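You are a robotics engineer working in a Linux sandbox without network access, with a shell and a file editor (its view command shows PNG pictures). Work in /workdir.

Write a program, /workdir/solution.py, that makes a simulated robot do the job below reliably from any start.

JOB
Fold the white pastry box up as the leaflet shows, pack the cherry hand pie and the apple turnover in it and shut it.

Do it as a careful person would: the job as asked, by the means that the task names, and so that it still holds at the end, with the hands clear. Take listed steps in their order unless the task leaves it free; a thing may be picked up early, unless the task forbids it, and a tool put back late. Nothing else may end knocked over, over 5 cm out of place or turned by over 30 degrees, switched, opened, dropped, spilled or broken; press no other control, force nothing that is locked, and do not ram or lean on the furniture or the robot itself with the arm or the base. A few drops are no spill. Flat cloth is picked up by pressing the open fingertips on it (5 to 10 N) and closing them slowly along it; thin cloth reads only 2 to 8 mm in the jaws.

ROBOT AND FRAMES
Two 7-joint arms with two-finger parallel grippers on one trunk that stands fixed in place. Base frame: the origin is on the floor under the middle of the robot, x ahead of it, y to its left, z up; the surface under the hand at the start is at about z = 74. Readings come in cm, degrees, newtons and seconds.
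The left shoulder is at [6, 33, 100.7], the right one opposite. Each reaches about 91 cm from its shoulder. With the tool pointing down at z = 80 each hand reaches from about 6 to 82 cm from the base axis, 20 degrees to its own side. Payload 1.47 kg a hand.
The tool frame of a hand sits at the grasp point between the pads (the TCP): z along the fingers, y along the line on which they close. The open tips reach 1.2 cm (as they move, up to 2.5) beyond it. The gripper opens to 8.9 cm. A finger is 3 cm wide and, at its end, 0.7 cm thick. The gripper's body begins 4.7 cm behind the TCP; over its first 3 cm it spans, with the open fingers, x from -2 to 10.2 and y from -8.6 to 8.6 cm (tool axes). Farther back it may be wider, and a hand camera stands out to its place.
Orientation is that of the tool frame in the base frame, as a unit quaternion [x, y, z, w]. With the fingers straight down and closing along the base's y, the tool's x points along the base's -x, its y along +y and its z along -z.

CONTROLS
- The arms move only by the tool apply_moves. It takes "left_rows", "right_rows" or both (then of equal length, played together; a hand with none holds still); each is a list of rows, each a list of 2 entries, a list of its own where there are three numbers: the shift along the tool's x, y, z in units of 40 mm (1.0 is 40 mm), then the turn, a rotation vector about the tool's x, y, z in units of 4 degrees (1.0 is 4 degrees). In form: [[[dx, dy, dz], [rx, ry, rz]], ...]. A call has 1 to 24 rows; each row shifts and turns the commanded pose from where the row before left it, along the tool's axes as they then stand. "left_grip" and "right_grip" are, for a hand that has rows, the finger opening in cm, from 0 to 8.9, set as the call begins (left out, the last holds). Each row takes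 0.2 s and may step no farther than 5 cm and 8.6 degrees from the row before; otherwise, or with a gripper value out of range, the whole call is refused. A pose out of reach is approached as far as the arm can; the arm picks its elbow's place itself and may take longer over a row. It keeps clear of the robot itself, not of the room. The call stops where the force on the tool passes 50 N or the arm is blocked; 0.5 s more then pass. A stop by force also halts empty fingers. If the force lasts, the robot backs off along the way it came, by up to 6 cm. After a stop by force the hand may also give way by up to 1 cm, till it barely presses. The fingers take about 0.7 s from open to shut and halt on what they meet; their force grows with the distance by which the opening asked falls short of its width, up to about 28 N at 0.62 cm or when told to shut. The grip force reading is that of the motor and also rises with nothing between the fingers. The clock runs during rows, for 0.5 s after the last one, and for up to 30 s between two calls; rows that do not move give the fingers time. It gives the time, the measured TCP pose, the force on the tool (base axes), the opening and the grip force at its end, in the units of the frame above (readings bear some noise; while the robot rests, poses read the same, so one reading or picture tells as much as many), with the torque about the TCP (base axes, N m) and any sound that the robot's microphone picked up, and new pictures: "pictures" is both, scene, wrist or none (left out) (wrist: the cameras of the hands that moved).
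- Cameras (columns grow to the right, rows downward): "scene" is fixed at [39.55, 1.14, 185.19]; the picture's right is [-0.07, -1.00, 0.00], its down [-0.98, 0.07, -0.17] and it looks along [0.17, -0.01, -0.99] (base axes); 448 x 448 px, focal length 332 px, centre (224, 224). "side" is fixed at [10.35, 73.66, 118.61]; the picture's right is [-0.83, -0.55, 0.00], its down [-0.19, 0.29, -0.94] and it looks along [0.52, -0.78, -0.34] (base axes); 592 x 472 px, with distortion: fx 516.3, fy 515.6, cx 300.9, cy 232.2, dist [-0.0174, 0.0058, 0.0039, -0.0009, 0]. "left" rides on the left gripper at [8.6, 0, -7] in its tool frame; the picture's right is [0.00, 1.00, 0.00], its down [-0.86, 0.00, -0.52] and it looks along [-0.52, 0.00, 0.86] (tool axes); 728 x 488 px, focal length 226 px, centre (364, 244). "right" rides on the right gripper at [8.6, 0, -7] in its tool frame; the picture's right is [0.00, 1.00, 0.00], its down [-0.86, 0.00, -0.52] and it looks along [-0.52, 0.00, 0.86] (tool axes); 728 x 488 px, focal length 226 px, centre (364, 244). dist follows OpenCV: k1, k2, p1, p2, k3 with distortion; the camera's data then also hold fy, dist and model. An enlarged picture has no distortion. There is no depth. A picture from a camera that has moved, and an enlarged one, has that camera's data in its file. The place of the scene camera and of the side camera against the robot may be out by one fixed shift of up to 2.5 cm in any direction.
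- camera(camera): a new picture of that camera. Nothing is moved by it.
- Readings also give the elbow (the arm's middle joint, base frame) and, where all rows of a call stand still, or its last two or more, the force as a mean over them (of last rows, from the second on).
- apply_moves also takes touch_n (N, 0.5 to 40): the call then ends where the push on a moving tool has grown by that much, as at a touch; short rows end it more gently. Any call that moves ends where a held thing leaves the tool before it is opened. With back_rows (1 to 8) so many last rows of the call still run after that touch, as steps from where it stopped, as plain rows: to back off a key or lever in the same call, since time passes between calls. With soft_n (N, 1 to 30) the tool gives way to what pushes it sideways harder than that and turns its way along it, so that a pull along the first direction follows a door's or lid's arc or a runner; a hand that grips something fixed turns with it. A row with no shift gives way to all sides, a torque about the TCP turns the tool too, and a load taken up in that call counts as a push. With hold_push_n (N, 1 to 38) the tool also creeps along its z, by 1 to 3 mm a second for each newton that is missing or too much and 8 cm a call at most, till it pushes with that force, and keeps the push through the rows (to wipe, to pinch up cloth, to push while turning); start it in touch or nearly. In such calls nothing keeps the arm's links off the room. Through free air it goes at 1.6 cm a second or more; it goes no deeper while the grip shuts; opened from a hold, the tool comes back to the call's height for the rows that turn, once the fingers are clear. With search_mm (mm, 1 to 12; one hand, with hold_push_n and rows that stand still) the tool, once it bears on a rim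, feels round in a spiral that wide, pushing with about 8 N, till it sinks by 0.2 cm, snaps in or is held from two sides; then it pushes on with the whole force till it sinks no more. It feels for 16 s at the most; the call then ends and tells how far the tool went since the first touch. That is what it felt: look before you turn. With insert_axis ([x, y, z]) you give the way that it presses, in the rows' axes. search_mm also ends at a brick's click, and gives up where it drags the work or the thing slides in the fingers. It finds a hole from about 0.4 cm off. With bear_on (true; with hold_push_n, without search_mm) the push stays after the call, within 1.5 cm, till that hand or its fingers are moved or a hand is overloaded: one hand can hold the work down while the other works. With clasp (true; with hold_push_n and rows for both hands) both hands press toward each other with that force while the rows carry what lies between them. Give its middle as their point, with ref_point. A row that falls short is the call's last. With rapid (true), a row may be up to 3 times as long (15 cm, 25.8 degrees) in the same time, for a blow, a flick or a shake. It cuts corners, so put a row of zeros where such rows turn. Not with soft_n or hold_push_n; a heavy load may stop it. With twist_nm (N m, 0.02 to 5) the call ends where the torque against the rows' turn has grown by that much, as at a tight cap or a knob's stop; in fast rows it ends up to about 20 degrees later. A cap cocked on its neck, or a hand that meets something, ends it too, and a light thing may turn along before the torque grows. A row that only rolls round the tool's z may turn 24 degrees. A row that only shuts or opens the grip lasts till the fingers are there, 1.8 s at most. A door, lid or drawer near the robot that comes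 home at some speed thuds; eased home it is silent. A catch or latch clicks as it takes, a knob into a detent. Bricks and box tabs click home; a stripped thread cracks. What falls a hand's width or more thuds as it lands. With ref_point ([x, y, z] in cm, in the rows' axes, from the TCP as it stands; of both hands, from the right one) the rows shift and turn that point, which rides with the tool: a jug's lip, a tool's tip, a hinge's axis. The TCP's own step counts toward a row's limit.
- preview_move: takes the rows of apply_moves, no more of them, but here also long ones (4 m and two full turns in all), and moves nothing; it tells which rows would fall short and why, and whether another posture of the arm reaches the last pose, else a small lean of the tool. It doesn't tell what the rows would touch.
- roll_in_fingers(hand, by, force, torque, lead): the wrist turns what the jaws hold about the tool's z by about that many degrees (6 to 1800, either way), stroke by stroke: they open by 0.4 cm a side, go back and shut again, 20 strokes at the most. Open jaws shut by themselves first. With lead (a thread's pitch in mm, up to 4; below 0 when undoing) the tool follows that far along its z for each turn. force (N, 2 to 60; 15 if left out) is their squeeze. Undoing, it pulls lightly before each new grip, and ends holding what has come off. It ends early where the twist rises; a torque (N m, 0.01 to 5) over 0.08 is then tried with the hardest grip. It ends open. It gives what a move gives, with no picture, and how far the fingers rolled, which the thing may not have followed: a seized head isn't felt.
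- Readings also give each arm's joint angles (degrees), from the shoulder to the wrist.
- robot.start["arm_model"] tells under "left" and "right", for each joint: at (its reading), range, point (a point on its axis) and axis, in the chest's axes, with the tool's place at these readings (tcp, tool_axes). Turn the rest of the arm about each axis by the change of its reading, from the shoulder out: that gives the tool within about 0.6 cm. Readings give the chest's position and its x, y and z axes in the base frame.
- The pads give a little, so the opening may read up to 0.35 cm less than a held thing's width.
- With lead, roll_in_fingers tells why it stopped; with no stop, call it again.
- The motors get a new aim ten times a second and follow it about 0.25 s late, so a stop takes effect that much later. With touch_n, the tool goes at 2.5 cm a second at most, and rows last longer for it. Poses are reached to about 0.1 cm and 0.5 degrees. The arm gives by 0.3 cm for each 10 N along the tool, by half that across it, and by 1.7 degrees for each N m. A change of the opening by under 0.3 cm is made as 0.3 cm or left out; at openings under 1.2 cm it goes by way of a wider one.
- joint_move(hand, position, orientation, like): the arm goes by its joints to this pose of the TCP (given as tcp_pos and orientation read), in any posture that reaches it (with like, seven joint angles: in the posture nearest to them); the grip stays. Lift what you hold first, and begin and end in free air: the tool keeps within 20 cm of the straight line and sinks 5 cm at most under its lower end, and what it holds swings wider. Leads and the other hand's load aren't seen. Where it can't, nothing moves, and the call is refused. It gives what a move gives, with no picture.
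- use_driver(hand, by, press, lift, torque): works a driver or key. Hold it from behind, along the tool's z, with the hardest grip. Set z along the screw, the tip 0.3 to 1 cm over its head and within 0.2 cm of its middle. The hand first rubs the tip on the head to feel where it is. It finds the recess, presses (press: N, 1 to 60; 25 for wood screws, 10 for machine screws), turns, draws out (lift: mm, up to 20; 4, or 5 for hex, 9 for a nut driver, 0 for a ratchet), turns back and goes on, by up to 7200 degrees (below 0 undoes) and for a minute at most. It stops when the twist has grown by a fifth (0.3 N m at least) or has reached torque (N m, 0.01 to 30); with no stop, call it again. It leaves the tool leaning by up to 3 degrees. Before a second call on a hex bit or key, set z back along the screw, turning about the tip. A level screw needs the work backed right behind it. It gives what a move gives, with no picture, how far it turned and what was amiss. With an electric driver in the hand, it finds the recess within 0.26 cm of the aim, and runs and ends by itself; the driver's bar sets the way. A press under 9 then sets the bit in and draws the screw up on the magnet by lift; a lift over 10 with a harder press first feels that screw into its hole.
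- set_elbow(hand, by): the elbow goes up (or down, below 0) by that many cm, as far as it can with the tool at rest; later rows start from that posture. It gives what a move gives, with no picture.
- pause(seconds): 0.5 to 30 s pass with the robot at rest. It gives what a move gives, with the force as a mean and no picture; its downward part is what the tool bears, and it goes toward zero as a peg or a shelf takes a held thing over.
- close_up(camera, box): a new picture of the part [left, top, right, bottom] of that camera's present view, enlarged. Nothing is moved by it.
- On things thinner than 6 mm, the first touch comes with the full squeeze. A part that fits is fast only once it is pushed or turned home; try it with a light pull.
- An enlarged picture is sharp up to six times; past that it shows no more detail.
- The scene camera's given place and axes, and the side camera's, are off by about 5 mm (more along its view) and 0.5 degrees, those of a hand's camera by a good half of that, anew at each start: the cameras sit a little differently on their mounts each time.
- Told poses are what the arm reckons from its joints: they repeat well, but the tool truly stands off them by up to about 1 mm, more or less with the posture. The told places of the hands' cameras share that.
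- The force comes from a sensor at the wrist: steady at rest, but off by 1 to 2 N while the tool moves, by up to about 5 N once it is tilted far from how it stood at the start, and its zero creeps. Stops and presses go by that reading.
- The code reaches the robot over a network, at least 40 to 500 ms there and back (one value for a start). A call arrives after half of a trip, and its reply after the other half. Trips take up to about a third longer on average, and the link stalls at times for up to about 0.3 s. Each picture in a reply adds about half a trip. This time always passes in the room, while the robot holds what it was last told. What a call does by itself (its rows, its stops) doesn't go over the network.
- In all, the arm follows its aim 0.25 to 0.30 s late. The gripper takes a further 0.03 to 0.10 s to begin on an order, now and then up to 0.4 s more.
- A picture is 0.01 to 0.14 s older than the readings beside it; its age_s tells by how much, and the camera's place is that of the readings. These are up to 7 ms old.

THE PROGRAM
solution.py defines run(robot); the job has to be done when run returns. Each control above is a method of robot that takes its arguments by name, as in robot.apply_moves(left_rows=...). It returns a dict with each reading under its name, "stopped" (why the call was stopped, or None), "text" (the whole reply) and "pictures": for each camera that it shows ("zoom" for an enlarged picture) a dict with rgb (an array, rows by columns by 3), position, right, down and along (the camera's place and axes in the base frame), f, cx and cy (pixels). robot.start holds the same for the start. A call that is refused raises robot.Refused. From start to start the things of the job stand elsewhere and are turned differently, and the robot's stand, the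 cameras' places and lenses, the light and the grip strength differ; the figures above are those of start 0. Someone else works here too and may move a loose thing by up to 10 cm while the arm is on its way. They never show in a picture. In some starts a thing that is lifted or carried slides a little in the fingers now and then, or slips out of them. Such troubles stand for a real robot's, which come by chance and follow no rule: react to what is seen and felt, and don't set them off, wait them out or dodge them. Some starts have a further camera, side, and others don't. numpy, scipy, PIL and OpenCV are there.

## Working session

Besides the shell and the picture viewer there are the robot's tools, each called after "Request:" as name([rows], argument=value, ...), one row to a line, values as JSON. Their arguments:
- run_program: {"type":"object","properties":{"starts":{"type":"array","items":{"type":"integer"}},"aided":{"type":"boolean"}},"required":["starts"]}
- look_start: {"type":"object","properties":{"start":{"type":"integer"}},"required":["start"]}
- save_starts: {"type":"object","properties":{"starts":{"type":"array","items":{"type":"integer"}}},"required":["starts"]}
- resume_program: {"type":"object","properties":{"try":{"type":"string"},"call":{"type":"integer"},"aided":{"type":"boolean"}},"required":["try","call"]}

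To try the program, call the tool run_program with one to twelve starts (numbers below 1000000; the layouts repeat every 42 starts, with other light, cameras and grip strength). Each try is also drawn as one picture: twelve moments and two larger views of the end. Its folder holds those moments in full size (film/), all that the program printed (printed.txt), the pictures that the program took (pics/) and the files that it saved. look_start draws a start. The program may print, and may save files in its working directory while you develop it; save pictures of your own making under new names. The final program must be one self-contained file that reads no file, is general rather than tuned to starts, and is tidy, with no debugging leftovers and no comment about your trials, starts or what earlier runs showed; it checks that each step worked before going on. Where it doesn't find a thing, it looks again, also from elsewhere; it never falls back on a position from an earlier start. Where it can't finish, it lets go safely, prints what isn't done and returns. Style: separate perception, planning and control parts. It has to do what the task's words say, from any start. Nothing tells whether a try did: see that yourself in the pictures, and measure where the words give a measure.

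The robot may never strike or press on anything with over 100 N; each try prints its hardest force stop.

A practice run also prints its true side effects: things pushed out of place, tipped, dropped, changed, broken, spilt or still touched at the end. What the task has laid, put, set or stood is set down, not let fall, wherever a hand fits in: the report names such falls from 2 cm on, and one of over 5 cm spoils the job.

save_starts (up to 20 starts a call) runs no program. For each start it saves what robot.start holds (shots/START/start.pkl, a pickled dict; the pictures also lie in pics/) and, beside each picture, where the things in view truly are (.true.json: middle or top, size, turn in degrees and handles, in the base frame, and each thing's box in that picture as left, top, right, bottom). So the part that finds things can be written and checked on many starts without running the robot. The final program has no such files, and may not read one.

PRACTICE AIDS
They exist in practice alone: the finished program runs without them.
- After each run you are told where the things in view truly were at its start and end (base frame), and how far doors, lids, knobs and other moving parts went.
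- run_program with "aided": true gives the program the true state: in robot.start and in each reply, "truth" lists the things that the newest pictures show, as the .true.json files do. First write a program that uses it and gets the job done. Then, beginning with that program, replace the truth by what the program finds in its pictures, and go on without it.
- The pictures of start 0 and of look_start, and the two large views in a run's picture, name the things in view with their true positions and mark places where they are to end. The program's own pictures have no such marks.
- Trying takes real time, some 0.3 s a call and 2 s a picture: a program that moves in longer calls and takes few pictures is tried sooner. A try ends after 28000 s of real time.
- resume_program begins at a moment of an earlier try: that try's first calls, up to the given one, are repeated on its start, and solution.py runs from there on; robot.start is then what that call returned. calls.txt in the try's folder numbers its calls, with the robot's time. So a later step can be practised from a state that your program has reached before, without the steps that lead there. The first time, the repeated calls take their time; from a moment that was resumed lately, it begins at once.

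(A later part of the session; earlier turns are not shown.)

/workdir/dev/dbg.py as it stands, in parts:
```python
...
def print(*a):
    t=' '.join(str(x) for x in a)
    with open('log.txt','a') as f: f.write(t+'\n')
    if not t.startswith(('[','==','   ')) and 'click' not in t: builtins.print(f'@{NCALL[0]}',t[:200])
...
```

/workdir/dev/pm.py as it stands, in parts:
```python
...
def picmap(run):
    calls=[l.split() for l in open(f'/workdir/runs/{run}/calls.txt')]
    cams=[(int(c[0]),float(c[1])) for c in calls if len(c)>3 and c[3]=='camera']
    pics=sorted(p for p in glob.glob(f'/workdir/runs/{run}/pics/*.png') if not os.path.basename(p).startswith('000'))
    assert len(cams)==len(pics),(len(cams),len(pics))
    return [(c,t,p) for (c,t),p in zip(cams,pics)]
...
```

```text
truly, parts that move: white pastry box left front ear turns from 90 (shut) to 0 (open) degrees: -0 at the start, -78.6 to 149.6 on the way, 89.6 at the end; white pastry box wall top turns from 90 (shut) to 0 (open) degrees: -0 at the start, -0.1 to 88.4 on the way, 85.1 at the end; white pastry box front wall turns from 90 (shut) to 0 (open) degrees: -0 at the start, -0.1 to 90.7 on the way, 89.5 at the end; white pastry box inner wall turns from 90 (shut) to 0 (open) degrees: -0 at the start, -0.5 to 140.6 on the way, 94.1 at the end; white pastry box left side turns from 90 (shut) to 0 (open) degrees: 0 at the start, 0 to 164.5 on the way, 91.3 at the end; white pastry box right front ear turns from 90 (shut) to 0 (open) degrees: -0 at the start, -74.4 to 146 on the way, 89.6 at the end; white pastry box right side turns from 90 (shut) to 0 (open) degrees: 0 at the start, 0 to 163.1 on the way, 91.2 at the end; white pastry box left back ear turns from 90 (shut) to 0 (open) degrees: 0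 at the start, -82 to 169.1 on the way, 91 at the end
The apple turnover was not carried all the way, as it slipped out of the fingers.
The box is folded, packed and shut.

start 450: the program ran to its end; ended at 913 s after 433 calls; force stops 0; side effects: none; picture: runs/089_start450/film.png
truly, at the start (base frame, cm): white pastry box middle [56.6, -7.7, 74.1], turned 164.0 degrees; cherry hand pie middle [70.4, 18.8, 75.0], turned 155.0 degrees; white pastry box inside top [56.5, -7.9, 74.2], turned 164.0 degrees; apple turnover middle [73.2, -45.8, 75.0], turned -118.0 degrees; white pastry box lid flap middle [47.2, -40.3, 74.1], turned to 0.0 degrees (shut 90.0, open 0.0)
truly, at the end (base frame, cm): white pastry box middle [52.2, -2.6, 74.1], turned 175.0 degrees; cherry hand pie middle [48.6, -1.5, 75.2], turned 85.0 degrees; white pastry box inside top [52.2, -2.7, 74.2], turned 175.0 degrees; apple turnover middle [55.7, -2.5, 75.2], turned -94.0 degrees; white pastry box wall top middle [52.9, 6.1, 79.5], turned to 86.7 degrees (shut 90.0, open 0.0); white pastry box back wall middle [51.4, -11.6, 76.8], turned to 87.8 degrees (shut 90.0, open 0.0); white pastry box front wall middle [52.9, 6.3, 76.8], turned to 89.5 degrees (shut 90.0, open 0.0); white pastry box inner wall middle [52.8, 5.8, 76.9], turned to 92.5 degrees (shut 90.0, open 0.0); white pastry box lid flap middle [52.8, 5.5, 76.9], turned to 86.9 degrees (shut 90.0, open 0.0); white pastry box right back ear middle [45.2, -10.8, 76.8], turned to 89.6 degrees (shut 90.0, open 0.0); white pastry box right front ear middle [46.7, 6.6, 76.8], turned to 89.6 degrees (shut 90.0, open 0.0); white pastry box left back ear middle [57.7, -11.8, 76.8], turned to 89.6 degrees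 (shut 90.0, open 0.0); white pastry box left front ear middle [59.0, 5.6, 76.8], turned to 89.6 degrees (shut 90.0, open 0.0); white pastry box lid middle [52.1, -3.2, 79.4], turned to 93.0 degrees (shut 90.0, open 0.0); white pastry box right lid wing middle [43.5, -2.1, 77.2], turned to 92.9 degrees (shut 90.0, open 0.0); white pastry box right side middle [43.1, -1.9, 76.8], turned to 89.4 degrees (shut 90.0, open 0.0)
truly, parts that move: white pastry box lid flap turns from 90 (shut) to 0 (open) degrees: 0 at the start, 0 to 110.4 on the way, 86.9 at the end; white pastry box right lid wing turns from 90 (shut) to 0 (open) degrees: 0 at the start, 0 to 169 on the way, 92.9 at the end; white pastry box lid turns from 90 (shut) to 0 (open) degrees: 0 at the start, -2.2 to 93 on the way, 93 at the end; white pastry box right back ear turns from 90 (shut) to 0 (open) degrees: 0 at the start, -78.6 to 165.7 on the way, 89.6 at the end; white pastry box back wall turns from 90 (shut) to 0 (open) degrees: -0 at the start, -0 to 90.5 on the way, 87.8 at the end; white pastry box left lid wing turns from 90 (shut) to 0 (open) degrees: 0 at the start, -0.1 to 171.3 on the way, 94.6 at the end; white pastry box left back ear turns from 90 (shut) to 0 (open) degrees: 0 at the start, -74.5 to 164.5 on the way, 89.6 at the end; white pastry box right side turns from 90 (shut) to 0 (open) degrees: -0 at the start, -0 to 163.4 on the way, 89.4 at the end
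The box is folded, packed and shut.

start 451: the program ran to its end; ended at 1021 s after 424 calls; force stops 0; side effects: none; picture: runs/089_start451/film.png
truly, at the start (base frame, cm): white pastry box middle [57.7, -10.7, 74.1], turned 29.0 degrees; cherry hand pie middle [67.1, 41.6, 75.0], turned 118.0 degrees; white pastry box inside top [57.6, -10.6, 74.2], turned 29.0 degrees; apple turnover middle [77.2, -37.2, 75.0], turned -135.0 degrees; white pastry box left lid wing middle [36.7, 4.3, 74.1], turned to 0.0 degrees (shut 90.0, open 0.0); white pastry box lid middle [46.4, 9.3, 74.1], turned to 0.0 degrees (shut 90.0, open 0.0); white pastry box lid flap middle [41.0, 18.8, 74.1], turned to 0.0 degrees (shut 90.0, open 0.0); white pastry box left back ear middle [41.7, -6.4, 74.1], turned to 0.0 degrees (shut 90.0, open 0.0); white pastry box back wall middle [51.9, -0.5, 74.1], turned to -0.0 degrees (shut 90.0, open 0.0); white pastry box right lid wing middle [55.7, 15.0, 74.1], turned to 0.0 degrees (shut 90.0, open 0.0); white pastry box right back ear middle [62.2, 5.2, 74.1], turned to 0.0 degrees (shut 90.0, open 0.0); white pastry box left side middle [47.4, -16.5, 74.1], turned to 0.0 degrees (shut 90.0, open 0.0)
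truly, at the end (base frame, cm): white pastry box middle [48.6, -2.1, 74.1], turned 0.0 degrees; cherry hand pie middle [52.0, -2.9, 75.2], turned 89.0 degrees; white pastry box inside top [48.6, -2.0, 74.2], turned 0.0 degrees; apple turnover middle [44.9, -3.0, 75.2], turned -90.0 degrees; white pastry box wall top middle [48.6, -10.9, 79.5], turned to 84.8 degrees (shut 90.0, open 0.0); white pastry box back wall middle [48.6, 6.9, 76.8], turned to 87.9 degrees (shut 90.0, open 0.0); white pastry box front wall middle [48.6, -11.1, 76.8], turned to 89.5 degrees (shut 90.0, open 0.0); white pastry box inner wall middle [48.6, -10.6, 76.9], turned to 94.5 degrees (shut 90.0, open 0.0); white pastry box left back ear middle [42.4, 6.6, 76.8], turned to 89.5 degrees (shut 90.0, open 0.0); white pastry box left front ear middle [42.4, -10.9, 76.8], turned to 89.6 degrees (shut 90.0, open 0.0); white pastry box lid flap middle [48.6, -10.3, 76.7], turned to 86.1 degrees (shut 90.0, open 0.0); white pastry box right back ear middle [54.8, 6.6, 76.8], turned to 89.5 degrees (shut 90.0, open 0.0); white pastry box right front ear middle [54.7, -10.9, 76.8], turned to 89.6 degrees (shut 90.0, open 0.0); white pastry box lid middle [48.6, -1.6, 79.2], turned to 93.8 degrees (shut 90.0, open 0.0); white pastry box left lid wing middle [40.0, -1.9, 77.1], turned to 94.5 degrees (shut 90.0, open 0.0); white pastry box left side middle [39.5, -2.1, 76.8], turned to 90.0 degrees (shut 90.0, open 0.0)
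truly, parts that move: white pastry box left lid wing turns from 90 (shut) to 0 (open) degrees: 0 at the start, 0 to 170.4 on the way, 94.5 at the end; white pastry box lid turns from 90 (shut) to 0 (open) degrees: 0 at the start, -4.4 to 93.8 on the way, 93.8 at the end; white pastry box lid flap turns from 90 (shut) to 0 (open) degrees: 0 at the start, 0 to 109.6 on the way, 86.1 at the end; white pastry box left back ear turns from 90 (shut) to 0 (open) degrees: 0 at the start, -80 to 164.7 on the way, 89.5 at the end; white pastry box back wall turns from 90 (shut) to 0 (open) degrees: -0 at the start, -0.6 to 90.5 on the way, 87.9 at the end; white pastry box right lid wing turns from 90 (shut) to 0 (open) degrees: 0 at the start, 0 to 171.1 on the way, 95.5 at the end; white pastry box right back ear turns from 90 (shut) to 0 (open) degrees: 0 at the start, -76 to 165.7 on the way, 89.5 at the end; white pastry box left side turns from 90 (shut) to 0 (open) degrees: 0 at the start, 0 to 163.8 on the way, 90 at the end
The box is folded, packed and shut.

start 452: the program ran to its end; ended at 1015 s after 419 calls; force stops 0; side effects: none; picture: runs/089_start452/film.png
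truly, at the start (base frame, cm): white pastry box middle [50.7, 1.2, 74.1], turned -22.0 degrees; cherry hand pie middle [66.5, 47.7, 75.0], turned 47.0 degrees; white pastry box inside top [50.8, 1.3, 74.2], turned -22.0 degrees; apple turnover middle [74.0, -34.4, 75.0], turned 154.0 degrees; white pastry box left back ear middle [44.1, 16.3, 74.1], turned to 0.0 degrees (shut 90.0, open 0.0); white pastry box left lid wing middle [49.2, 26.9, 74.1], turned to 0.0 degrees (shut 90.0, open 0.0); white pastry box left side middle [39.7, 5.6, 74.1], turned to -0.0 degrees (shut 90.0, open 0.0); white pastry box back wall middle [55.0, 12.1, 74.1], turned to -0.0 degrees (shut 90.0, open 0.0); white pastry box lid middle [59.2, 22.6, 74.1], turned to 0.0 degrees (shut 90.0, open 0.0); white pastry box left front ear middle [35.5, -5.3, 74.1], turned to -0.0 degrees (shut 90.0, open 0.0); white pastry box lid flap middle [63.2, 32.7, 74.1], turned to 0.0 degrees (shut 90.0, open 0.0); white pastry box right back ear middle [65.9, 7.7, 74.1], turned to 0.0 degrees (shut 90.0, open 0.0); white pastry box right lid wing middle [69.5, 18.9, 74.1], turned to 0.0 degrees (shut 90.0, open 0.0); white pastry box front wall middle [46.4, -9.6, 74.1], turned to -0.0 degrees (shut 90.0, open 0.0); white pastry box right side middle [61.7, -3.1, 74.1], turned to -0.0 degrees (shut 90.0, open 0.0); white pastry box wall top middle [45.3, -12.4, 74.1], turned to -0.0 degrees (shut 90.0, open 0.0)
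truly, at the end (base frame, cm): white pastry box middle [48.5, -1.7, 74.1], turned 0.0 degrees; cherry hand pie middle [52.1, -2.4, 75.2], turned -91.0 degrees; white pastry box inside top [48.5, -1.6, 74.2], turned 0.0 degrees; apple turnover middle [44.9, -2.3, 75.2], turned 87.0 degrees; white pastry box wall top middle [48.5, -10.5, 79.5], turned to 86.9 degrees (shut 90.0, open 0.0); white pastry box back wall middle [48.6, 7.4, 76.8], turned to 87.8 degrees (shut 90.0, open 0.0); white pastry box front wall middle [48.5, -10.7, 76.8], turned to 89.5 degrees (shut 90.0, open 0.0); white pastry box inner wall middle [48.5, -10.2, 76.9], turned to 92.3 degrees (shut 90.0, open 0.0); white pastry box left back ear middle [42.4, 7.0, 76.7], turned to 90.0 degrees (shut 90.0, open 0.0); white pastry box lid flap middle [48.5, -9.8, 76.9], turned to 86.8 degrees (shut 90.0, open 0.0); white pastry box left front ear middle [42.4, -10.4, 76.7], turned to 89.6 degrees (shut 90.0, open 0.0); white pastry box right back ear middle [54.8, 7.0, 76.8], turned to 89.5 degrees (shut 90.0, open 0.0); white pastry box right front ear middle [54.7, -10.5, 76.8], turned to 89.6 degrees (shut 90.0, open 0.0); white pastry box lid middle [48.5, -1.2, 79.4], turned to 93.1 degrees (shut 90.0, open 0.0); white pastry box left lid wing middle [40.0, -1.5, 77.2], turned to 94.4 degrees (shut 90.0, open 0.0); white pastry box left side middle [39.5, -1.7, 76.8], turned to 91.2 degrees (shut 90.0, open 0.0)
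truly, parts that move: white pastry box left back ear turns from 90 (shut) to 0 (open) degrees: 0 at the start, -81.4 to 167.7 on the way, 90 at the end; white pastry box left lid wing turns from 90 (shut) to 0 (open) degrees: 0 at the start, 0 to 170.2 on the way, 94.4 at the end; white pastry box left side turns from 90 (shut) to 0 (open) degrees: -0 at the start, -0 to 164.2 on the way, 91.2 at the end; white pastry box back wall turns from 90 (shut) to 0 (open) degrees: -0 at the start, -0 to 90.5 on the way, 87.8 at the end; white pastry box lid turns from 90 (shut) to 0 (open) degrees: 0 at the start, -2.2 to 93.1 on the way, 93.1 at the end; white pastry box left front ear turns from 90 (shut) to 0 (open) degrees: -0 at the start, -77.4 to 148.6 on the way, 89.6 at the end; white pastry box lid flap turns from 90 (shut) to 0 (open) degrees: 0 at the start, 0 to 110.2 on the way, 86.8 at the end; white pastry box right back ear turns from 90 (shut) to 0 (open) degrees: 0 at the start, -75.6 to 163.5 on the way, 89.5 at the end
The box is folded, packed and shut.
```

```bash
cd /workdir; python3 - <<'E'
import sys; sys.path.insert(0,'dev')
from pm import picmap
from PIL import Image, ImageDraw
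import glob, os
tiles=[]
for c,t,p in picmap('088_start433'):
    if c>=424 and os.path.basename(p) in ('492_right.png','495_right.png'): tiles.append(('433',c,p))
pm=picmap('089_start449')
print([(c,round(t),os.path.basename(p)[:-4]) for c,t,p in pm if c<95 or c>350])
W=Image.new('RGB',(4*400,4*268))
for i,d in enumerate(sorted(glob.glob('runs/089_*'))):
    f=sorted(glob.glob(d+'/pics/*.png'), key=lambda p:int(p.split('/')[-1].split('_')[0]))[-1]
    im=Image.open(f).convert('RGB').resize((400,268)); ImageDraw.Draw(im).text((4,4),d[-3:]+' end',fill='yellow')
    W.paste(im,((i%4)*400,(i//4)*268))
for j,(n,c,p) in enumerate(tiles):
    im=Image.open(p).convert('RGB').resize((400,268)); ImageDraw.Draw(im).text((4,4),f'{n} call {c}',fill='yellow'); W.paste(im,(j*400,3*268))
for j,c0 in enumerate((0,1)):
    last=[p for c,t,p in pm if 'right' in p][-4+c0]
    im=Image.open(last).convert('RGB').resize((400,268)); ImageDraw.Draw(im).text((4,4),'449 '+os.path.basename(last),fill='yellow'); W.paste(im,((2+j)*400,3*268))
W.save('/tmp/ends089.png')
E
```

```text
[(3, 9, '004_left'), (4, 9, '005_right'), (5, 10, '006_scene'), (14, 40, '018_left'), (15, 41, '020_right'), (17, 46, '023_left'), (18, 47, '024_right'), (20, 50, '026_left'), (21, 51, '027_right'), (23, 56, '030_left'), (24, 56, '031_right'), (25, 57, '033_scene'), (28, 64, '037_right'), (47, 92, '061_right'), (49, 95, '063_right'), (64, 122, '082_right'), (66, 127, '085_left'), (67, 128, '086_right'), (73, 143, '094_left'), (74, 143, '095_right'), (80, 156, '102_left'), (81, 157, '103_right'), (87, 168, '110_left'), (353, 842, '405_left'), (354, 843, '406_right'), (356, 849, '408_left'), (357, 849, '409_right'), (358, 850, '410_scene'), (360, 857, '412_left'), (361, 858, '413_right'), (370, 881, '422_left'), (371, 882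, '423_right'), (385, 934, '438_left'), (386, 935, '439_right'), (389, 943, '443_left'), (390, 943, '444_right'), (391, 944, '445_scene'), (394, 949, '448_left'), (411, 987, '465_left'), (413, 992, '467_left'), (414, 993, '468_right'), (416, 997, '471_left'), (417, 998, '472_right'), (418, 998, '473_scene'), (421, 1004, '476_right'), (437, 1036, '492_right'), (439, 1041, '494_left'), (440, 1042, '495_right'), (442, 1044, '497_left'), (443, 1044, '498_right'), (463, 1101, '519_left'), (464, 1102, '520_right'), (465, 1105, '521_right')]
```

View /tmp/ends089.png

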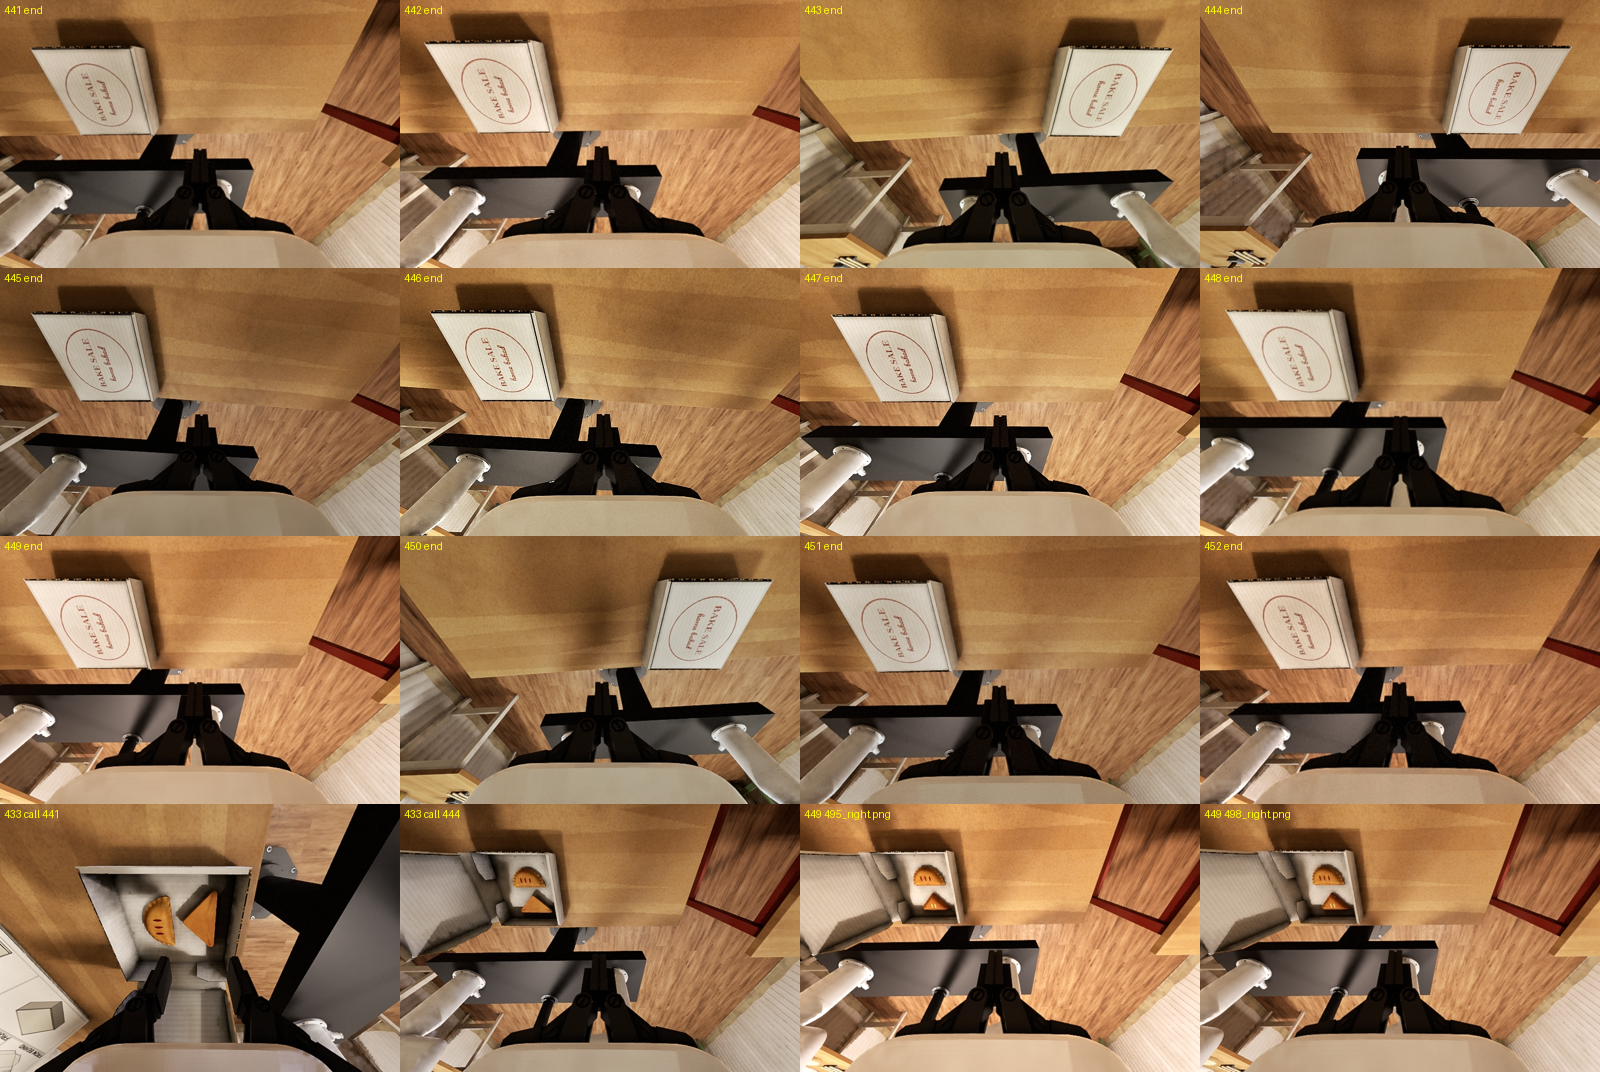

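Request:
run_program(starts=[453,454,455,456,457,458,459,460,462,464,466,472], aided=false)

```text
start 453: the program ran to its end; ended at 983 s after 455 calls; force stops 0; side effects: none; picture: runs/090_start453/film.png
truly, at the start (base frame, cm): white pastry box middle [62.6, 3.7, 74.1], turned -177.0 degrees; cherry hand pie middle [87.7, 24.1, 75.0], turned 139.0 degrees; white pastry box inside top [62.6, 3.6, 74.2], turned -177.0 degrees; apple turnover middle [78.1, -43.0, 75.0], turned 0.0 degrees; white pastry box right lid wing middle [53.1, -20.2, 74.1], turned to 0.0 degrees (shut 90.0, open 0.0); white pastry box lid flap middle [64.6, -30.1, 74.1], turned to 0.0 degrees (shut 90.0, open 0.0); white pastry box lid middle [64.0, -19.2, 74.1], turned to 0.0 degrees (shut 90.0, open 0.0); white pastry box left lid wing middle [74.9, -18.9, 74.1], turned to 0.0 degrees (shut 90.0, open 0.0); white pastry box back wall middle [63.3, -7.9, 74.1], turned to -0.0 degrees (shut 90.0, open 0.0); white pastry box right back ear middle [51.5, -8.5, 74.1], turned to 0.0 degrees (shut 90.0, open 0.0); white pastry box right front ear middle [50.1, 14.7, 74.1], turned to -0.0 degrees (shut 90.0, open 0.0); white pastry box left back ear middle [75.0, -7.1, 74.1], turned to 0.0 degrees (shut 90.0, open 0.0); white pastry box right side middle [50.8, 3.0, 74.1], turned to 0.0 degrees (shut 90.0, open 0.0); white pastry box inner wall middle [61.5, 21.2, 74.1], turned to -0.0 degrees (shut 90.0, open 0.0); white pastry box wall top middle [61.7, 18.3, 74.1], turned to -0.0 degrees (shut 90.0, open 0.0); white pastry box front wall middle [61.9, 15.4, 74.1], turned to -0.0 degrees (shut 90.0, open 0.0)
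truly, at the end (base frame, cm): white pastry box middle [52.1, -2.3, 74.1], turned 175.0 degrees; cherry hand pie middle [48.4, -1.3, 75.2], turned 85.0 degrees; white pastry box inside top [52.1, -2.4, 74.2], turned 175.0 degrees; apple turnover middle [55.8, -1.9, 75.2], turned -95.0 degrees; white pastry box wall top middle [52.8, 6.4, 79.5], turned to 86.0 degrees (shut 90.0, open 0.0); white pastry box back wall middle [51.3, -11.4, 76.8], turned to 87.9 degrees (shut 90.0, open 0.0); white pastry box front wall middle [52.8, 6.6, 76.8], turned to 89.5 degrees (shut 90.0, open 0.0); white pastry box inner wall middle [52.8, 6.1, 76.9], turned to 93.3 degrees (shut 90.0, open 0.0); white pastry box right back ear middle [45.1, -10.5, 76.8], turned to 89.6 degrees (shut 90.0, open 0.0); white pastry box right front ear middle [46.6, 6.9, 76.8], turned to 89.6 degrees (shut 90.0, open 0.0); white pastry box lid flap middle [52.7, 5.8, 76.7], turned to 86.3 degrees (shut 90.0, open 0.0); white pastry box left back ear middle [57.6, -11.5, 76.8], turned to 89.6 degrees (shut 90.0, open 0.0); white pastry box left front ear middle [59.0, 5.9, 76.8], turned to 89.6 degrees (shut 90.0, open 0.0); white pastry box lid middle [52.0, -2.9, 79.3], turned to 93.6 degrees (shut 90.0, open 0.0); white pastry box right lid wing middle [43.5, -1.8, 77.1], turned to 93.6 degrees (shut 90.0, open 0.0); white pastry box right side middle [43.0, -1.6, 76.8], turned to 89.4 degrees (shut 90.0, open 0.0)
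truly, parts that move: white pastry box right lid wing turns from 90 (shut) to 0 (open) degrees: 0 at the start, 0 to 169.6 on the way, 93.6 at the end; white pastry box lid flap turns from 90 (shut) to 0 (open) degrees: 0 at the start, 0 to 110.1 on the way, 86.3 at the end; white pastry box lid turns from 90 (shut) to 0 (open) degrees: 0 at the start, -2.1 to 93.6 on the way, 93.6 at the end; white pastry box left lid wing turns from 90 (shut) to 0 (open) degrees: 0 at the start, 0 to 170.8 on the way, 94.5 at the end; white pastry box back wall turns from 90 (shut) to 0 (open) degrees: -0 at the start, -0.5 to 90.5 on the way, 87.9 at the end; white pastry box right back ear turns from 90 (shut) to 0 (open) degrees: 0 at the start, -80.8 to 166.3 on the way, 89.6 at the end; white pastry box right front ear turns from 90 (shut) to 0 (open) degrees: -0 at the start, -77 to 145.2 on the way, 89.6 at the end; white pastry box left back ear turns from 90 (shut) to 0 (open) degrees: 0 at the start, -77.6 to 167.4 on the way, 89.6 at the end
The box is folded, packed and shut.

start 454: the program ran to its end; ended at 939 s after 439 calls; force stops 0; side effects: none; picture: runs/090_start454/film.png
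truly, at the start (base frame, cm): white pastry box middle [61.2, 13.9, 74.1], turned -177.0 degrees; cherry hand pie middle [86.4, 45.8, 75.0], turned 44.0 degrees; white pastry box inside top [61.2, 13.7, 74.2], turned -177.0 degrees; apple turnover middle [63.1, -30.1, 75.0], turned -5.0 degrees; white pastry box lid middle [62.3, -9.1, 74.1], turned to 0.0 degrees (shut 90.0, open 0.0); white pastry box right lid wing middle [51.4, -10.0, 74.1], turned to 0.0 degrees (shut 90.0, open 0.0); white pastry box back wall middle [61.8, 2.2, 74.1], turned to -0.0 degrees (shut 90.0, open 0.0); white pastry box lid flap middle [62.8, -20.0, 74.1], turned to 0.0 degrees (shut 90.0, open 0.0); white pastry box right back ear middle [50.0, 1.7, 74.1], turned to 0.0 degrees (shut 90.0, open 0.0); white pastry box left lid wing middle [73.2, -9.0, 74.1], turned to 0.0 degrees (shut 90.0, open 0.0); white pastry box left back ear middle [73.5, 2.8, 74.1], turned to 0.0 degrees (shut 90.0, open 0.0); white pastry box right side middle [49.4, 13.3, 74.1], turned to 0.0 degrees (shut 90.0, open 0.0); white pastry box left side middle [73.0, 14.4, 74.1], turned to 0.0 degrees (shut 90.0, open 0.0); leaflet middle [92.0, 13.3, 87.3], turned -93.0 degrees
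truly, at the end (base frame, cm): white pastry box middle [48.2, 1.8, 74.1], turned 179.0 degrees; cherry hand pie middle [44.6, 2.5, 75.2], turned 89.0 degrees; white pastry box inside top [48.2, 1.7, 74.2], turned 179.0 degrees; apple turnover middle [52.0, 2.4, 75.2], turned -91.0 degrees; white pastry box wall top middle [48.3, 10.6, 79.5], turned to 85.4 degrees (shut 90.0, open 0.0); white pastry box back wall middle [48.1, -7.2, 76.8], turned to 87.9 degrees (shut 90.0, open 0.0); white pastry box front wall middle [48.3, 10.8, 76.8], turned to 89.5 degrees (shut 90.0, open 0.0); white pastry box inner wall middle [48.3, 10.3, 76.9], turned to 93.8 degrees (shut 90.0, open 0.0); white pastry box right back ear middle [41.9, -6.8, 76.7], turned to 89.6 degrees (shut 90.0, open 0.0); white pastry box lid flap middle [48.3, 10.0, 76.7], turned to 86.3 degrees (shut 90.0, open 0.0); white pastry box right front ear middle [42.2, 10.6, 76.7], turned to 89.6 degrees (shut 90.0, open 0.0); white pastry box left back ear middle [54.3, -7.0, 76.8], turned to 89.6 degrees (shut 90.0, open 0.0); white pastry box left front ear middle [54.5, 10.5, 76.8], turned to 89.6 degrees (shut 90.0, open 0.0); white pastry box lid middle [48.2, 1.3, 79.3], turned to 93.7 degrees (shut 90.0, open 0.0); white pastry box right lid wing middle [39.6, 1.7, 77.1], turned to 94.8 degrees (shut 90.0, open 0.0); white pastry box right side middle [39.1, 1.9, 76.8], turned to 91.2 degrees (shut 90.0, open 0.0)
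truly, parts that move: white pastry box lid turns from 90 (shut) to 0 (open) degrees: 0 at the start, -2.6 to 93.7 on the way, 93.7 at the end; white pastry box right lid wing turns from 90 (shut) to 0 (open) degrees: 0 at the start, 0 to 172 on the way, 94.8 at the end; white pastry box back wall turns from 90 (shut) to 0 (open) degrees: -0 at the start, -0 to 90.5 on the way, 87.9 at the end; white pastry box lid flap turns from 90 (shut) to 0 (open) degrees: 0 at the start, 0 to 110.2 on the way, 86.3 at the end; white pastry box right back ear turns from 90 (shut) to 0 (open) degrees: 0 at the start, -82 to 163.4 on the way, 89.6 at the end; white pastry box left lid wing turns from 90 (shut) to 0 (open) degrees: 0 at the start, 0 to 169.1 on the way, 93.3 at the end; white pastry box left back ear turns from 90 (shut) to 0 (open) degrees: 0 at the start, -75.8 to 171.5 on the way, 89.6 at the end; white pastry box right side turns from 90 (shut) to 0 (open) degrees: 0 at the start, 0 to 164.8 on the way, 91.2 at the end
The box is folded, packed and shut.

start 455: the program ran to its end; ended at 933 s after 428 calls; force stops 0; side effects: none; picture: runs/090_start455/film.png
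truly, at the start (base frame, cm): white pastry box middle [62.4, -10.2, 74.1], turned 5.0 degrees; cherry hand pie middle [56.5, 41.3, 75.0], turned 108.0 degrees; white pastry box inside top [62.3, -10.1, 74.2], turned 5.0 degrees; apple turnover middle [78.2, -36.2, 75.0], turned 98.0 degrees; white pastry box left lid wing middle [49.4, 12.1, 74.1], turned to 0.0 degrees (shut 90.0, open 0.0); white pastry box left back ear middle [49.6, 0.3, 74.1], turned to 0.0 degrees (shut 90.0, open 0.0); white pastry box lid middle [60.3, 12.7, 74.1], turned to 0.0 degrees (shut 90.0, open 0.0); white pastry box lid flap middle [59.3, 23.5, 74.1], turned to 0.0 degrees (shut 90.0, open 0.0); white pastry box back wall middle [61.3, 1.4, 74.1], turned to -0.0 degrees (shut 90.0, open 0.0); white pastry box left side middle [50.6, -11.3, 74.1], turned to 0.0 degrees (shut 90.0, open 0.0); white pastry box right lid wing middle [71.1, 14.0, 74.1], turned to 0.0 degrees (shut 90.0, open 0.0); white pastry box right back ear middle [73.1, 2.4, 74.1], turned to 0.0 degrees (shut 90.0, open 0.0)
truly, at the end (base frame, cm): white pastry box middle [48.1, -2.4, 74.1], turned 0.0 degrees; cherry hand pie middle [51.7, -3.4, 75.2], turned 90.0 degrees; white pastry box inside top [48.1, -2.2, 74.2], turned 0.0 degrees; apple turnover middle [44.5, -3.1, 75.2], turned 91.0 degrees; white pastry box wall top middle [48.1, -11.1, 79.5], turned to 86.1 degrees (shut 90.0, open 0.0); white pastry box back wall middle [48.1, 6.7, 76.8], turned to 87.9 degrees (shut 90.0, open 0.0); white pastry box front wall middle [48.1, -11.3, 76.8], turned to 89.5 degrees (shut 90.0, open 0.0); white pastry box inner wall middle [48.1, -10.8, 76.9], turned to 93.2 degrees (shut 90.0, open 0.0); white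 pastry box left back ear middle [41.8, 6.4, 76.8], turned to 89.6 degrees (shut 90.0, open 0.0); white pastry box lid flap middle [48.1, -10.5, 76.7], turned to 86.1 degrees (shut 90.0, open 0.0); white pastry box left front ear middle [41.9, -11.1, 76.8], turned to 89.6 degrees (shut 90.0, open 0.0); white pastry box right back ear middle [54.3, 6.4, 76.8], turned to 89.6 degrees (shut 90.0, open 0.0); white pastry box right front ear middle [54.3, -11.1, 76.8], turned to 89.6 degrees (shut 90.0, open 0.0); white pastry box lid middle [48.1, -1.8, 79.2], turned to 93.8 degrees (shut 90.0, open 0.0); white pastry box left lid wing middle [39.5, -2.2, 77.1], turned to 93.7 degrees (shut 90.0, open 0.0); white pastry box left side middle [39.0, -2.4, 76.8], turned to 89.5 degrees (shut 90.0, open 0.0)
truly, parts that move: white pastry box left lid wing turns from 90 (shut) to 0 (open) degrees: 0 at the start, 0 to 170.2 on the way, 93.7 at the end; white pastry box left back ear turns from 90 (shut) to 0 (open) degrees: 0 at the start, -81.5 to 164 on the way, 89.6 at the end; white pastry box lid turns from 90 (shut) to 0 (open) degrees: 0 at the start, -2.1 to 93.8 on the way, 93.8 at the end; white pastry box lid flap turns from 90 (shut) to 0 (open) degrees: 0 at the start, 0 to 109.7 on the way, 86.1 at the end; white pastry box back wall turns from 90 (shut) to 0 (open) degrees: -0 at the start, -0.7 to 90.5 on the way, 87.9 at the end; white pastry box left side turns from 90 (shut) to 0 (open) degrees: 0 at the start, 0 to 164.2 on the way, 89.5 at the end; white pastry box right lid wing turns from 90 (shut) to 0 (open) degrees: 0 at the start, 0 to 171.4 on the way, 94.8 at the end; white pastry box right back ear turns from 90 (shut) to 0 (open) degrees: 0 at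 the start, -75.4 to 165.2 on the way, 89.6 at the end
The box is folded, packed and shut.

start 456: the program ran to its end; ended at 1101 s after 465 calls; force stops 0; side effects: none; picture: runs/090_start456/film.png
truly, at the start (base frame, cm): white pastry box middle [62.3, -6.3, 74.1], turned 175.0 degrees; cherry hand pie middle [76.5, 27.9, 75.0], turned 130.0 degrees; white pastry box inside top [62.3, -6.4, 74.2], turned 175.0 degrees; apple turnover middle [73.9, -48.7, 75.0], turned -132.0 degrees
truly, at the end (base frame, cm): white pastry box middle [52.2, -2.3, 74.1], turned 175.0 degrees; cherry hand pie middle [48.7, -1.4, 75.2], turned 85.0 degrees; white pastry box inside top [52.2, -2.4, 74.2], turned 175.0 degrees; apple turnover middle [55.9, -2.2, 75.2], turned -94.0 degrees; white pastry box wall top middle [52.9, 6.4, 79.5], turned to 83.9 degrees (shut 90.0, open 0.0); white pastry box back wall middle [51.5, -11.4, 76.8], turned to 87.8 degrees (shut 90.0, open 0.0); white pastry box front wall middle [52.9, 6.6, 76.8], turned to 89.5 degrees (shut 90.0, open 0.0); white pastry box inner wall middle [52.9, 6.1, 76.9], turned to 95.3 degrees (shut 90.0, open 0.0); white pastry box right back ear middle [45.3, -10.5, 76.8], turned to 89.5 degrees (shut 90.0, open 0.0); white pastry box lid flap middle [52.9, 5.8, 76.9], turned to 86.8 degrees (shut 90.0, open 0.0); white pastry box right front ear middle [46.7, 6.9, 76.8], turned to 89.6 degrees (shut 90.0, open 0.0); white pastry box left back ear middle [57.7, -11.5, 76.8], turned to 89.5 degrees (shut 90.0, open 0.0); white pastry box left front ear middle [59.1, 5.9, 76.8], turned to 89.6 degrees (shut 90.0, open 0.0); white pastry box lid middle [52.2, -2.9, 79.3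], turned to 93.2 degrees (shut 90.0, open 0.0); white pastry box right lid wing middle [43.6, -1.8, 77.2], turned to 94.7 degrees (shut 90.0, open 0.0); white pastry box right side middle [43.1, -1.6, 76.8], turned to 89.7 degrees (shut 90.0, open 0.0)
truly, parts that move: white pastry box right lid wing turns from 90 (shut) to 0 (open) degrees: 0 at the start, 0 to 170.5 on the way, 94.7 at the end; white pastry box right back ear turns from 90 (shut) to 0 (open) degrees: 0 at the start, -78.4 to 166.5 on the way, 89.5 at the end; white pastry box lid turns from 90 (shut) to 0 (open) degrees: 0 at the start, -2.1 to 93.2 on the way, 93.2 at the end; white pastry box lid flap turns from 90 (shut) to 0 (open) degrees: 0 at the start, 0 to 109.7 on the way, 86.8 at the end; white pastry box back wall turns from 90 (shut) to 0 (open) degrees: -0 at the start, -1.2 to 90.5 on the way, 87.8 at the end; white pastry box right side turns from 90 (shut) to 0 (open) degrees: 0 at the start, 0 to 163.3 on the way, 89.7 at the end; white pastry box right front ear turns from 90 (shut) to 0 (open) degrees: -0 at the start, -75.3 to 147.3 on the way, 89.6 at the end; white pastry box front wall turns from 90 (shut) to 0 (open) degrees: -0 at the start, -0 to 90.6 on the way, 89.5 at the end
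The apple turnover was not carried all the way, as it slipped out of the fingers.
The box is folded, packed and shut.

start 457: the program ran to its end; ended at 914 s after 425 calls; force stops 0; side effects: none; picture: runs/090_start457/film.png
truly, at the start (base frame, cm): white pastry box middle [58.1, 9.5, 74.1], turned 50.0 degrees; cherry hand pie middle [70.1, 49.1, 75.0], turned -97.0 degrees; white pastry box inside top [58.0, 9.6, 74.2], turned 50.0 degrees; apple turnover middle [62.1, -20.5, 75.0], turned 67.0 degrees; white pastry box left side middle [50.6, 0.5, 74.1], turned to 0.0 degrees (shut 90.0, open 0.0); white pastry box left front ear middle [59.5, -7.0, 74.1], turned to -0.0 degrees (shut 90.0, open 0.0); white pastry box left back ear middle [41.7, 7.9, 74.1], turned to 0.0 degrees (shut 90.0, open 0.0); white pastry box front wall middle [67.1, 2.0, 74.1], turned to -0.0 degrees (shut 90.0, open 0.0); white pastry box wall top middle [69.3, 0.2, 74.1], turned to -0.0 degrees (shut 90.0, open 0.0); white pastry box back wall middle [49.2, 17.0, 74.1], turned to -0.0 degrees (shut 90.0, open 0.0); white pastry box inner wall middle [71.6, -1.7, 74.1], turned to -0.0 degrees (shut 90.0, open 0.0); white pastry box left lid wing middle [33.2, 16.1, 74.1], turned to 0.0 degrees (shut 90.0, open 0.0); white pastry box lid flap middle [32.1, 31.2, 74.1], turned to 0.0 degrees (shut 90.0, open 0.0); white pastry box right lid wing middle [47.2, 32.9, 74.1], turned to 0.0 degrees (shut 90.0, open 0.0); white pastry box lid middle [40.5, 24.2, 74.1], turned to -0.0 degrees (shut 90.0, open 0.0); white pastry box right side middle [65.7, 18.6, 74.1], turned to -0.0 degrees (shut 90.0, open 0.0)
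truly, at the end (base frame, cm): white pastry box middle [44.1, -6.2, 74.1], turned 0.0 degrees; cherry hand pie middle [40.4, -6.7, 75.2], turned -90.0 degrees; white pastry box inside top [44.1, -6.1, 74.2], turned 0.0 degrees; apple turnover middle [47.4, -6.6, 75.2], turned 90.0 degrees; white pastry box wall top middle [44.0, -14.9, 79.5], turned to 86.4 degrees (shut 90.0, open 0.0); white pastry box back wall middle [44.2, 2.9, 76.8], turned to 87.9 degrees (shut 90.0, open 0.0); white pastry box front wall middle [44.0, -15.2, 76.8], turned to 89.5 degrees (shut 90.0, open 0.0); white pastry box left back ear middle [37.9, 2.6, 76.8], turned to 89.6 degrees (shut 90.0, open 0.0); white pastry box inner wall middle [44.0, -14.7, 76.9], turned to 92.8 degrees (shut 90.0, open 0.0); white pastry box lid flap middle [44.0, -14.3, 76.9], turned to 86.7 degrees (shut 90.0, open 0.0); white pastry box left front ear middle [37.8, -14.9, 76.8], turned to 89.6 degrees (shut 90.0, open 0.0); white pastry box right back ear middle [50.4, 2.5, 76.8], turned to 89.6 degrees (shut 90.0, open 0.0); white pastry box right front ear middle [50.2, -15.0, 76.8], turned to 89.6 degrees (shut 90.0, open 0.0); white pastry box lid middle [44.1, -5.6, 79.3], turned to 93.2 degrees (shut 90.0, open 0.0); white pastry box left lid wing middle [35.5, -5.9, 77.2], turned to 93.0 degrees (shut 90.0, open 0.0); white pastry box left side middle [35.0, -6.1, 76.8], turned to 89.4 degrees (shut 90.0, open 0.0)
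truly, parts that move: white pastry box left side turns from 90 (shut) to 0 (open) degrees: 0 at the start, 0 to 164.1 on the way, 89.4 at the end; white pastry box left front ear turns from 90 (shut) to 0 (open) degrees: -0 at the start, -77.3 to 146.8 on the way, 89.6 at the end; white pastry box left back ear turns from 90 (shut) to 0 (open) degrees: 0 at the start, -81.1 to 165.6 on the way, 89.6 at the end; white pastry box front wall turns from 90 (shut) to 0 (open) degrees: -0 at the start, -0 to 90.5 on the way, 89.5 at the end; white pastry box wall top turns from 90 (shut) to 0 (open) degrees: -0 at the start, -0.2 to 89.3 on the way, 86.4 at the end; white pastry box back wall turns from 90 (shut) to 0 (open) degrees: -0 at the start, -0 to 90.5 on the way, 87.9 at the end; white pastry box inner wall turns from 90 (shut) to 0 (open) degrees: -0 at the start, -0 to 136.8 on the way, 92.8 at the end; white pastry box left lid wing turns from 90 (shut) to 0 (open) degrees: 0 at the start, 0 to 168.8 on the way, 93 at the end
The box is folded, packed and shut.

start 458: the program ran to its end; ended at 898 s after 420 calls; force stops 0; side effects: none; picture: runs/090_start458/film.png
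truly, at the start (base frame, cm): white pastry box middle [54.8, 4.9, 74.1], turned -159.0 degrees; cherry hand pie middle [60.1, 40.0, 75.0], turned -62.0 degrees; white pastry box inside top [54.9, 4.8, 74.2], turned -159.0 degrees; apple turnover middle [61.1, -39.7, 75.0], turned 46.0 degrees; white pastry box right back ear middle [48.1, -10.2, 74.1], turned to 0.0 degrees (shut 90.0, open 0.0); white pastry box right lid wing middle [53.2, -20.8, 74.1], turned to 0.0 degrees (shut 90.0, open 0.0); white pastry box right side middle [43.8, 0.6, 74.1], turned to 0.0 degrees (shut 90.0, open 0.0); white pastry box back wall middle [59.1, -6.0, 74.1], turned to -0.0 degrees (shut 90.0, open 0.0); white pastry box inner wall middle [48.5, 21.2, 74.1], turned to -0.0 degrees (shut 90.0, open 0.0); white pastry box wall top middle [49.5, 18.5, 74.1], turned to -0.0 degrees (shut 90.0, open 0.0); white pastry box right front ear middle [39.6, 11.5, 74.1], turned to -0.0 degrees (shut 90.0, open 0.0); white pastry box lid middle [63.2, -16.5, 74.1], turned to 0.0 degrees (shut 90.0, open 0.0); white pastry box front wall middle [50.6, 15.8, 74.1], turned to -0.0 degrees (shut 90.0, open 0.0); white pastry box left front ear middle [61.6, 20.0, 74.1], turned to -0.0 degrees (shut 90.0, open 0.0); white pastry box lid flap middle [67.1, -26.6, 74.1], turned to 0.0 degrees (shut 90.0, open 0.0); white pastry box left back ear middle [70.0, -1.6, 74.1], turned to 0.0 degrees (shut 90.0, open 0.0)
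truly, at the end (base frame, cm): white pastry box middle [48.8, 1.8, 74.1], turned -179.0 degrees; cherry hand pie middle [45.1, 2.3, 75.2], turned -89.0 degrees; white pastry box inside top [48.8, 1.7, 74.2], turned -179.0 degrees; apple turnover middle [52.2, 2.6, 75.2], turned 92.0 degrees; white pastry box wall top middle [48.6, 10.6, 79.5], turned to 85.3 degrees (shut 90.0, open 0.0); white pastry box back wall middle [49.0, -7.2, 76.8], turned to 87.9 degrees (shut 90.0, open 0.0); white pastry box front wall middle [48.6, 10.8, 76.8], turned to 89.5 degrees (shut 90.0, open 0.0); white pastry box right back ear middle [42.7, -7.0, 76.8], turned to 89.7 degrees (shut 90.0, open 0.0); white pastry box inner wall middle [48.6, 10.3, 76.9], turned to 93.9 degrees (shut 90.0, open 0.0); white pastry box right front ear middle [42.4, 10.5, 76.8], turned to 89.6 degrees (shut 90.0, open 0.0); white pastry box lid flap middle [48.6, 10.0, 76.6], turned to 86.0 degrees (shut 90.0, open 0.0); white pastry box left back ear middle [55.2, -6.8, 76.8], turned to 89.7 degrees (shut 90.0, open 0.0); white pastry box left front ear middle [54.8, 10.7, 76.8], turned to 89.6 degrees (shut 90.0, open 0.0); white pastry box lid middle [48.8, 1.3, 79.2], turned to 93.9 degrees (shut 90.0, open 0.0); white pastry box right lid wing middle [40.2, 1.4, 77.1], turned to 94.0 degrees (shut 90.0, open 0.0); white pastry box right side middle [39.7, 1.7, 76.8], turned to 89.5 degrees (shut 90.0, open 0.0)
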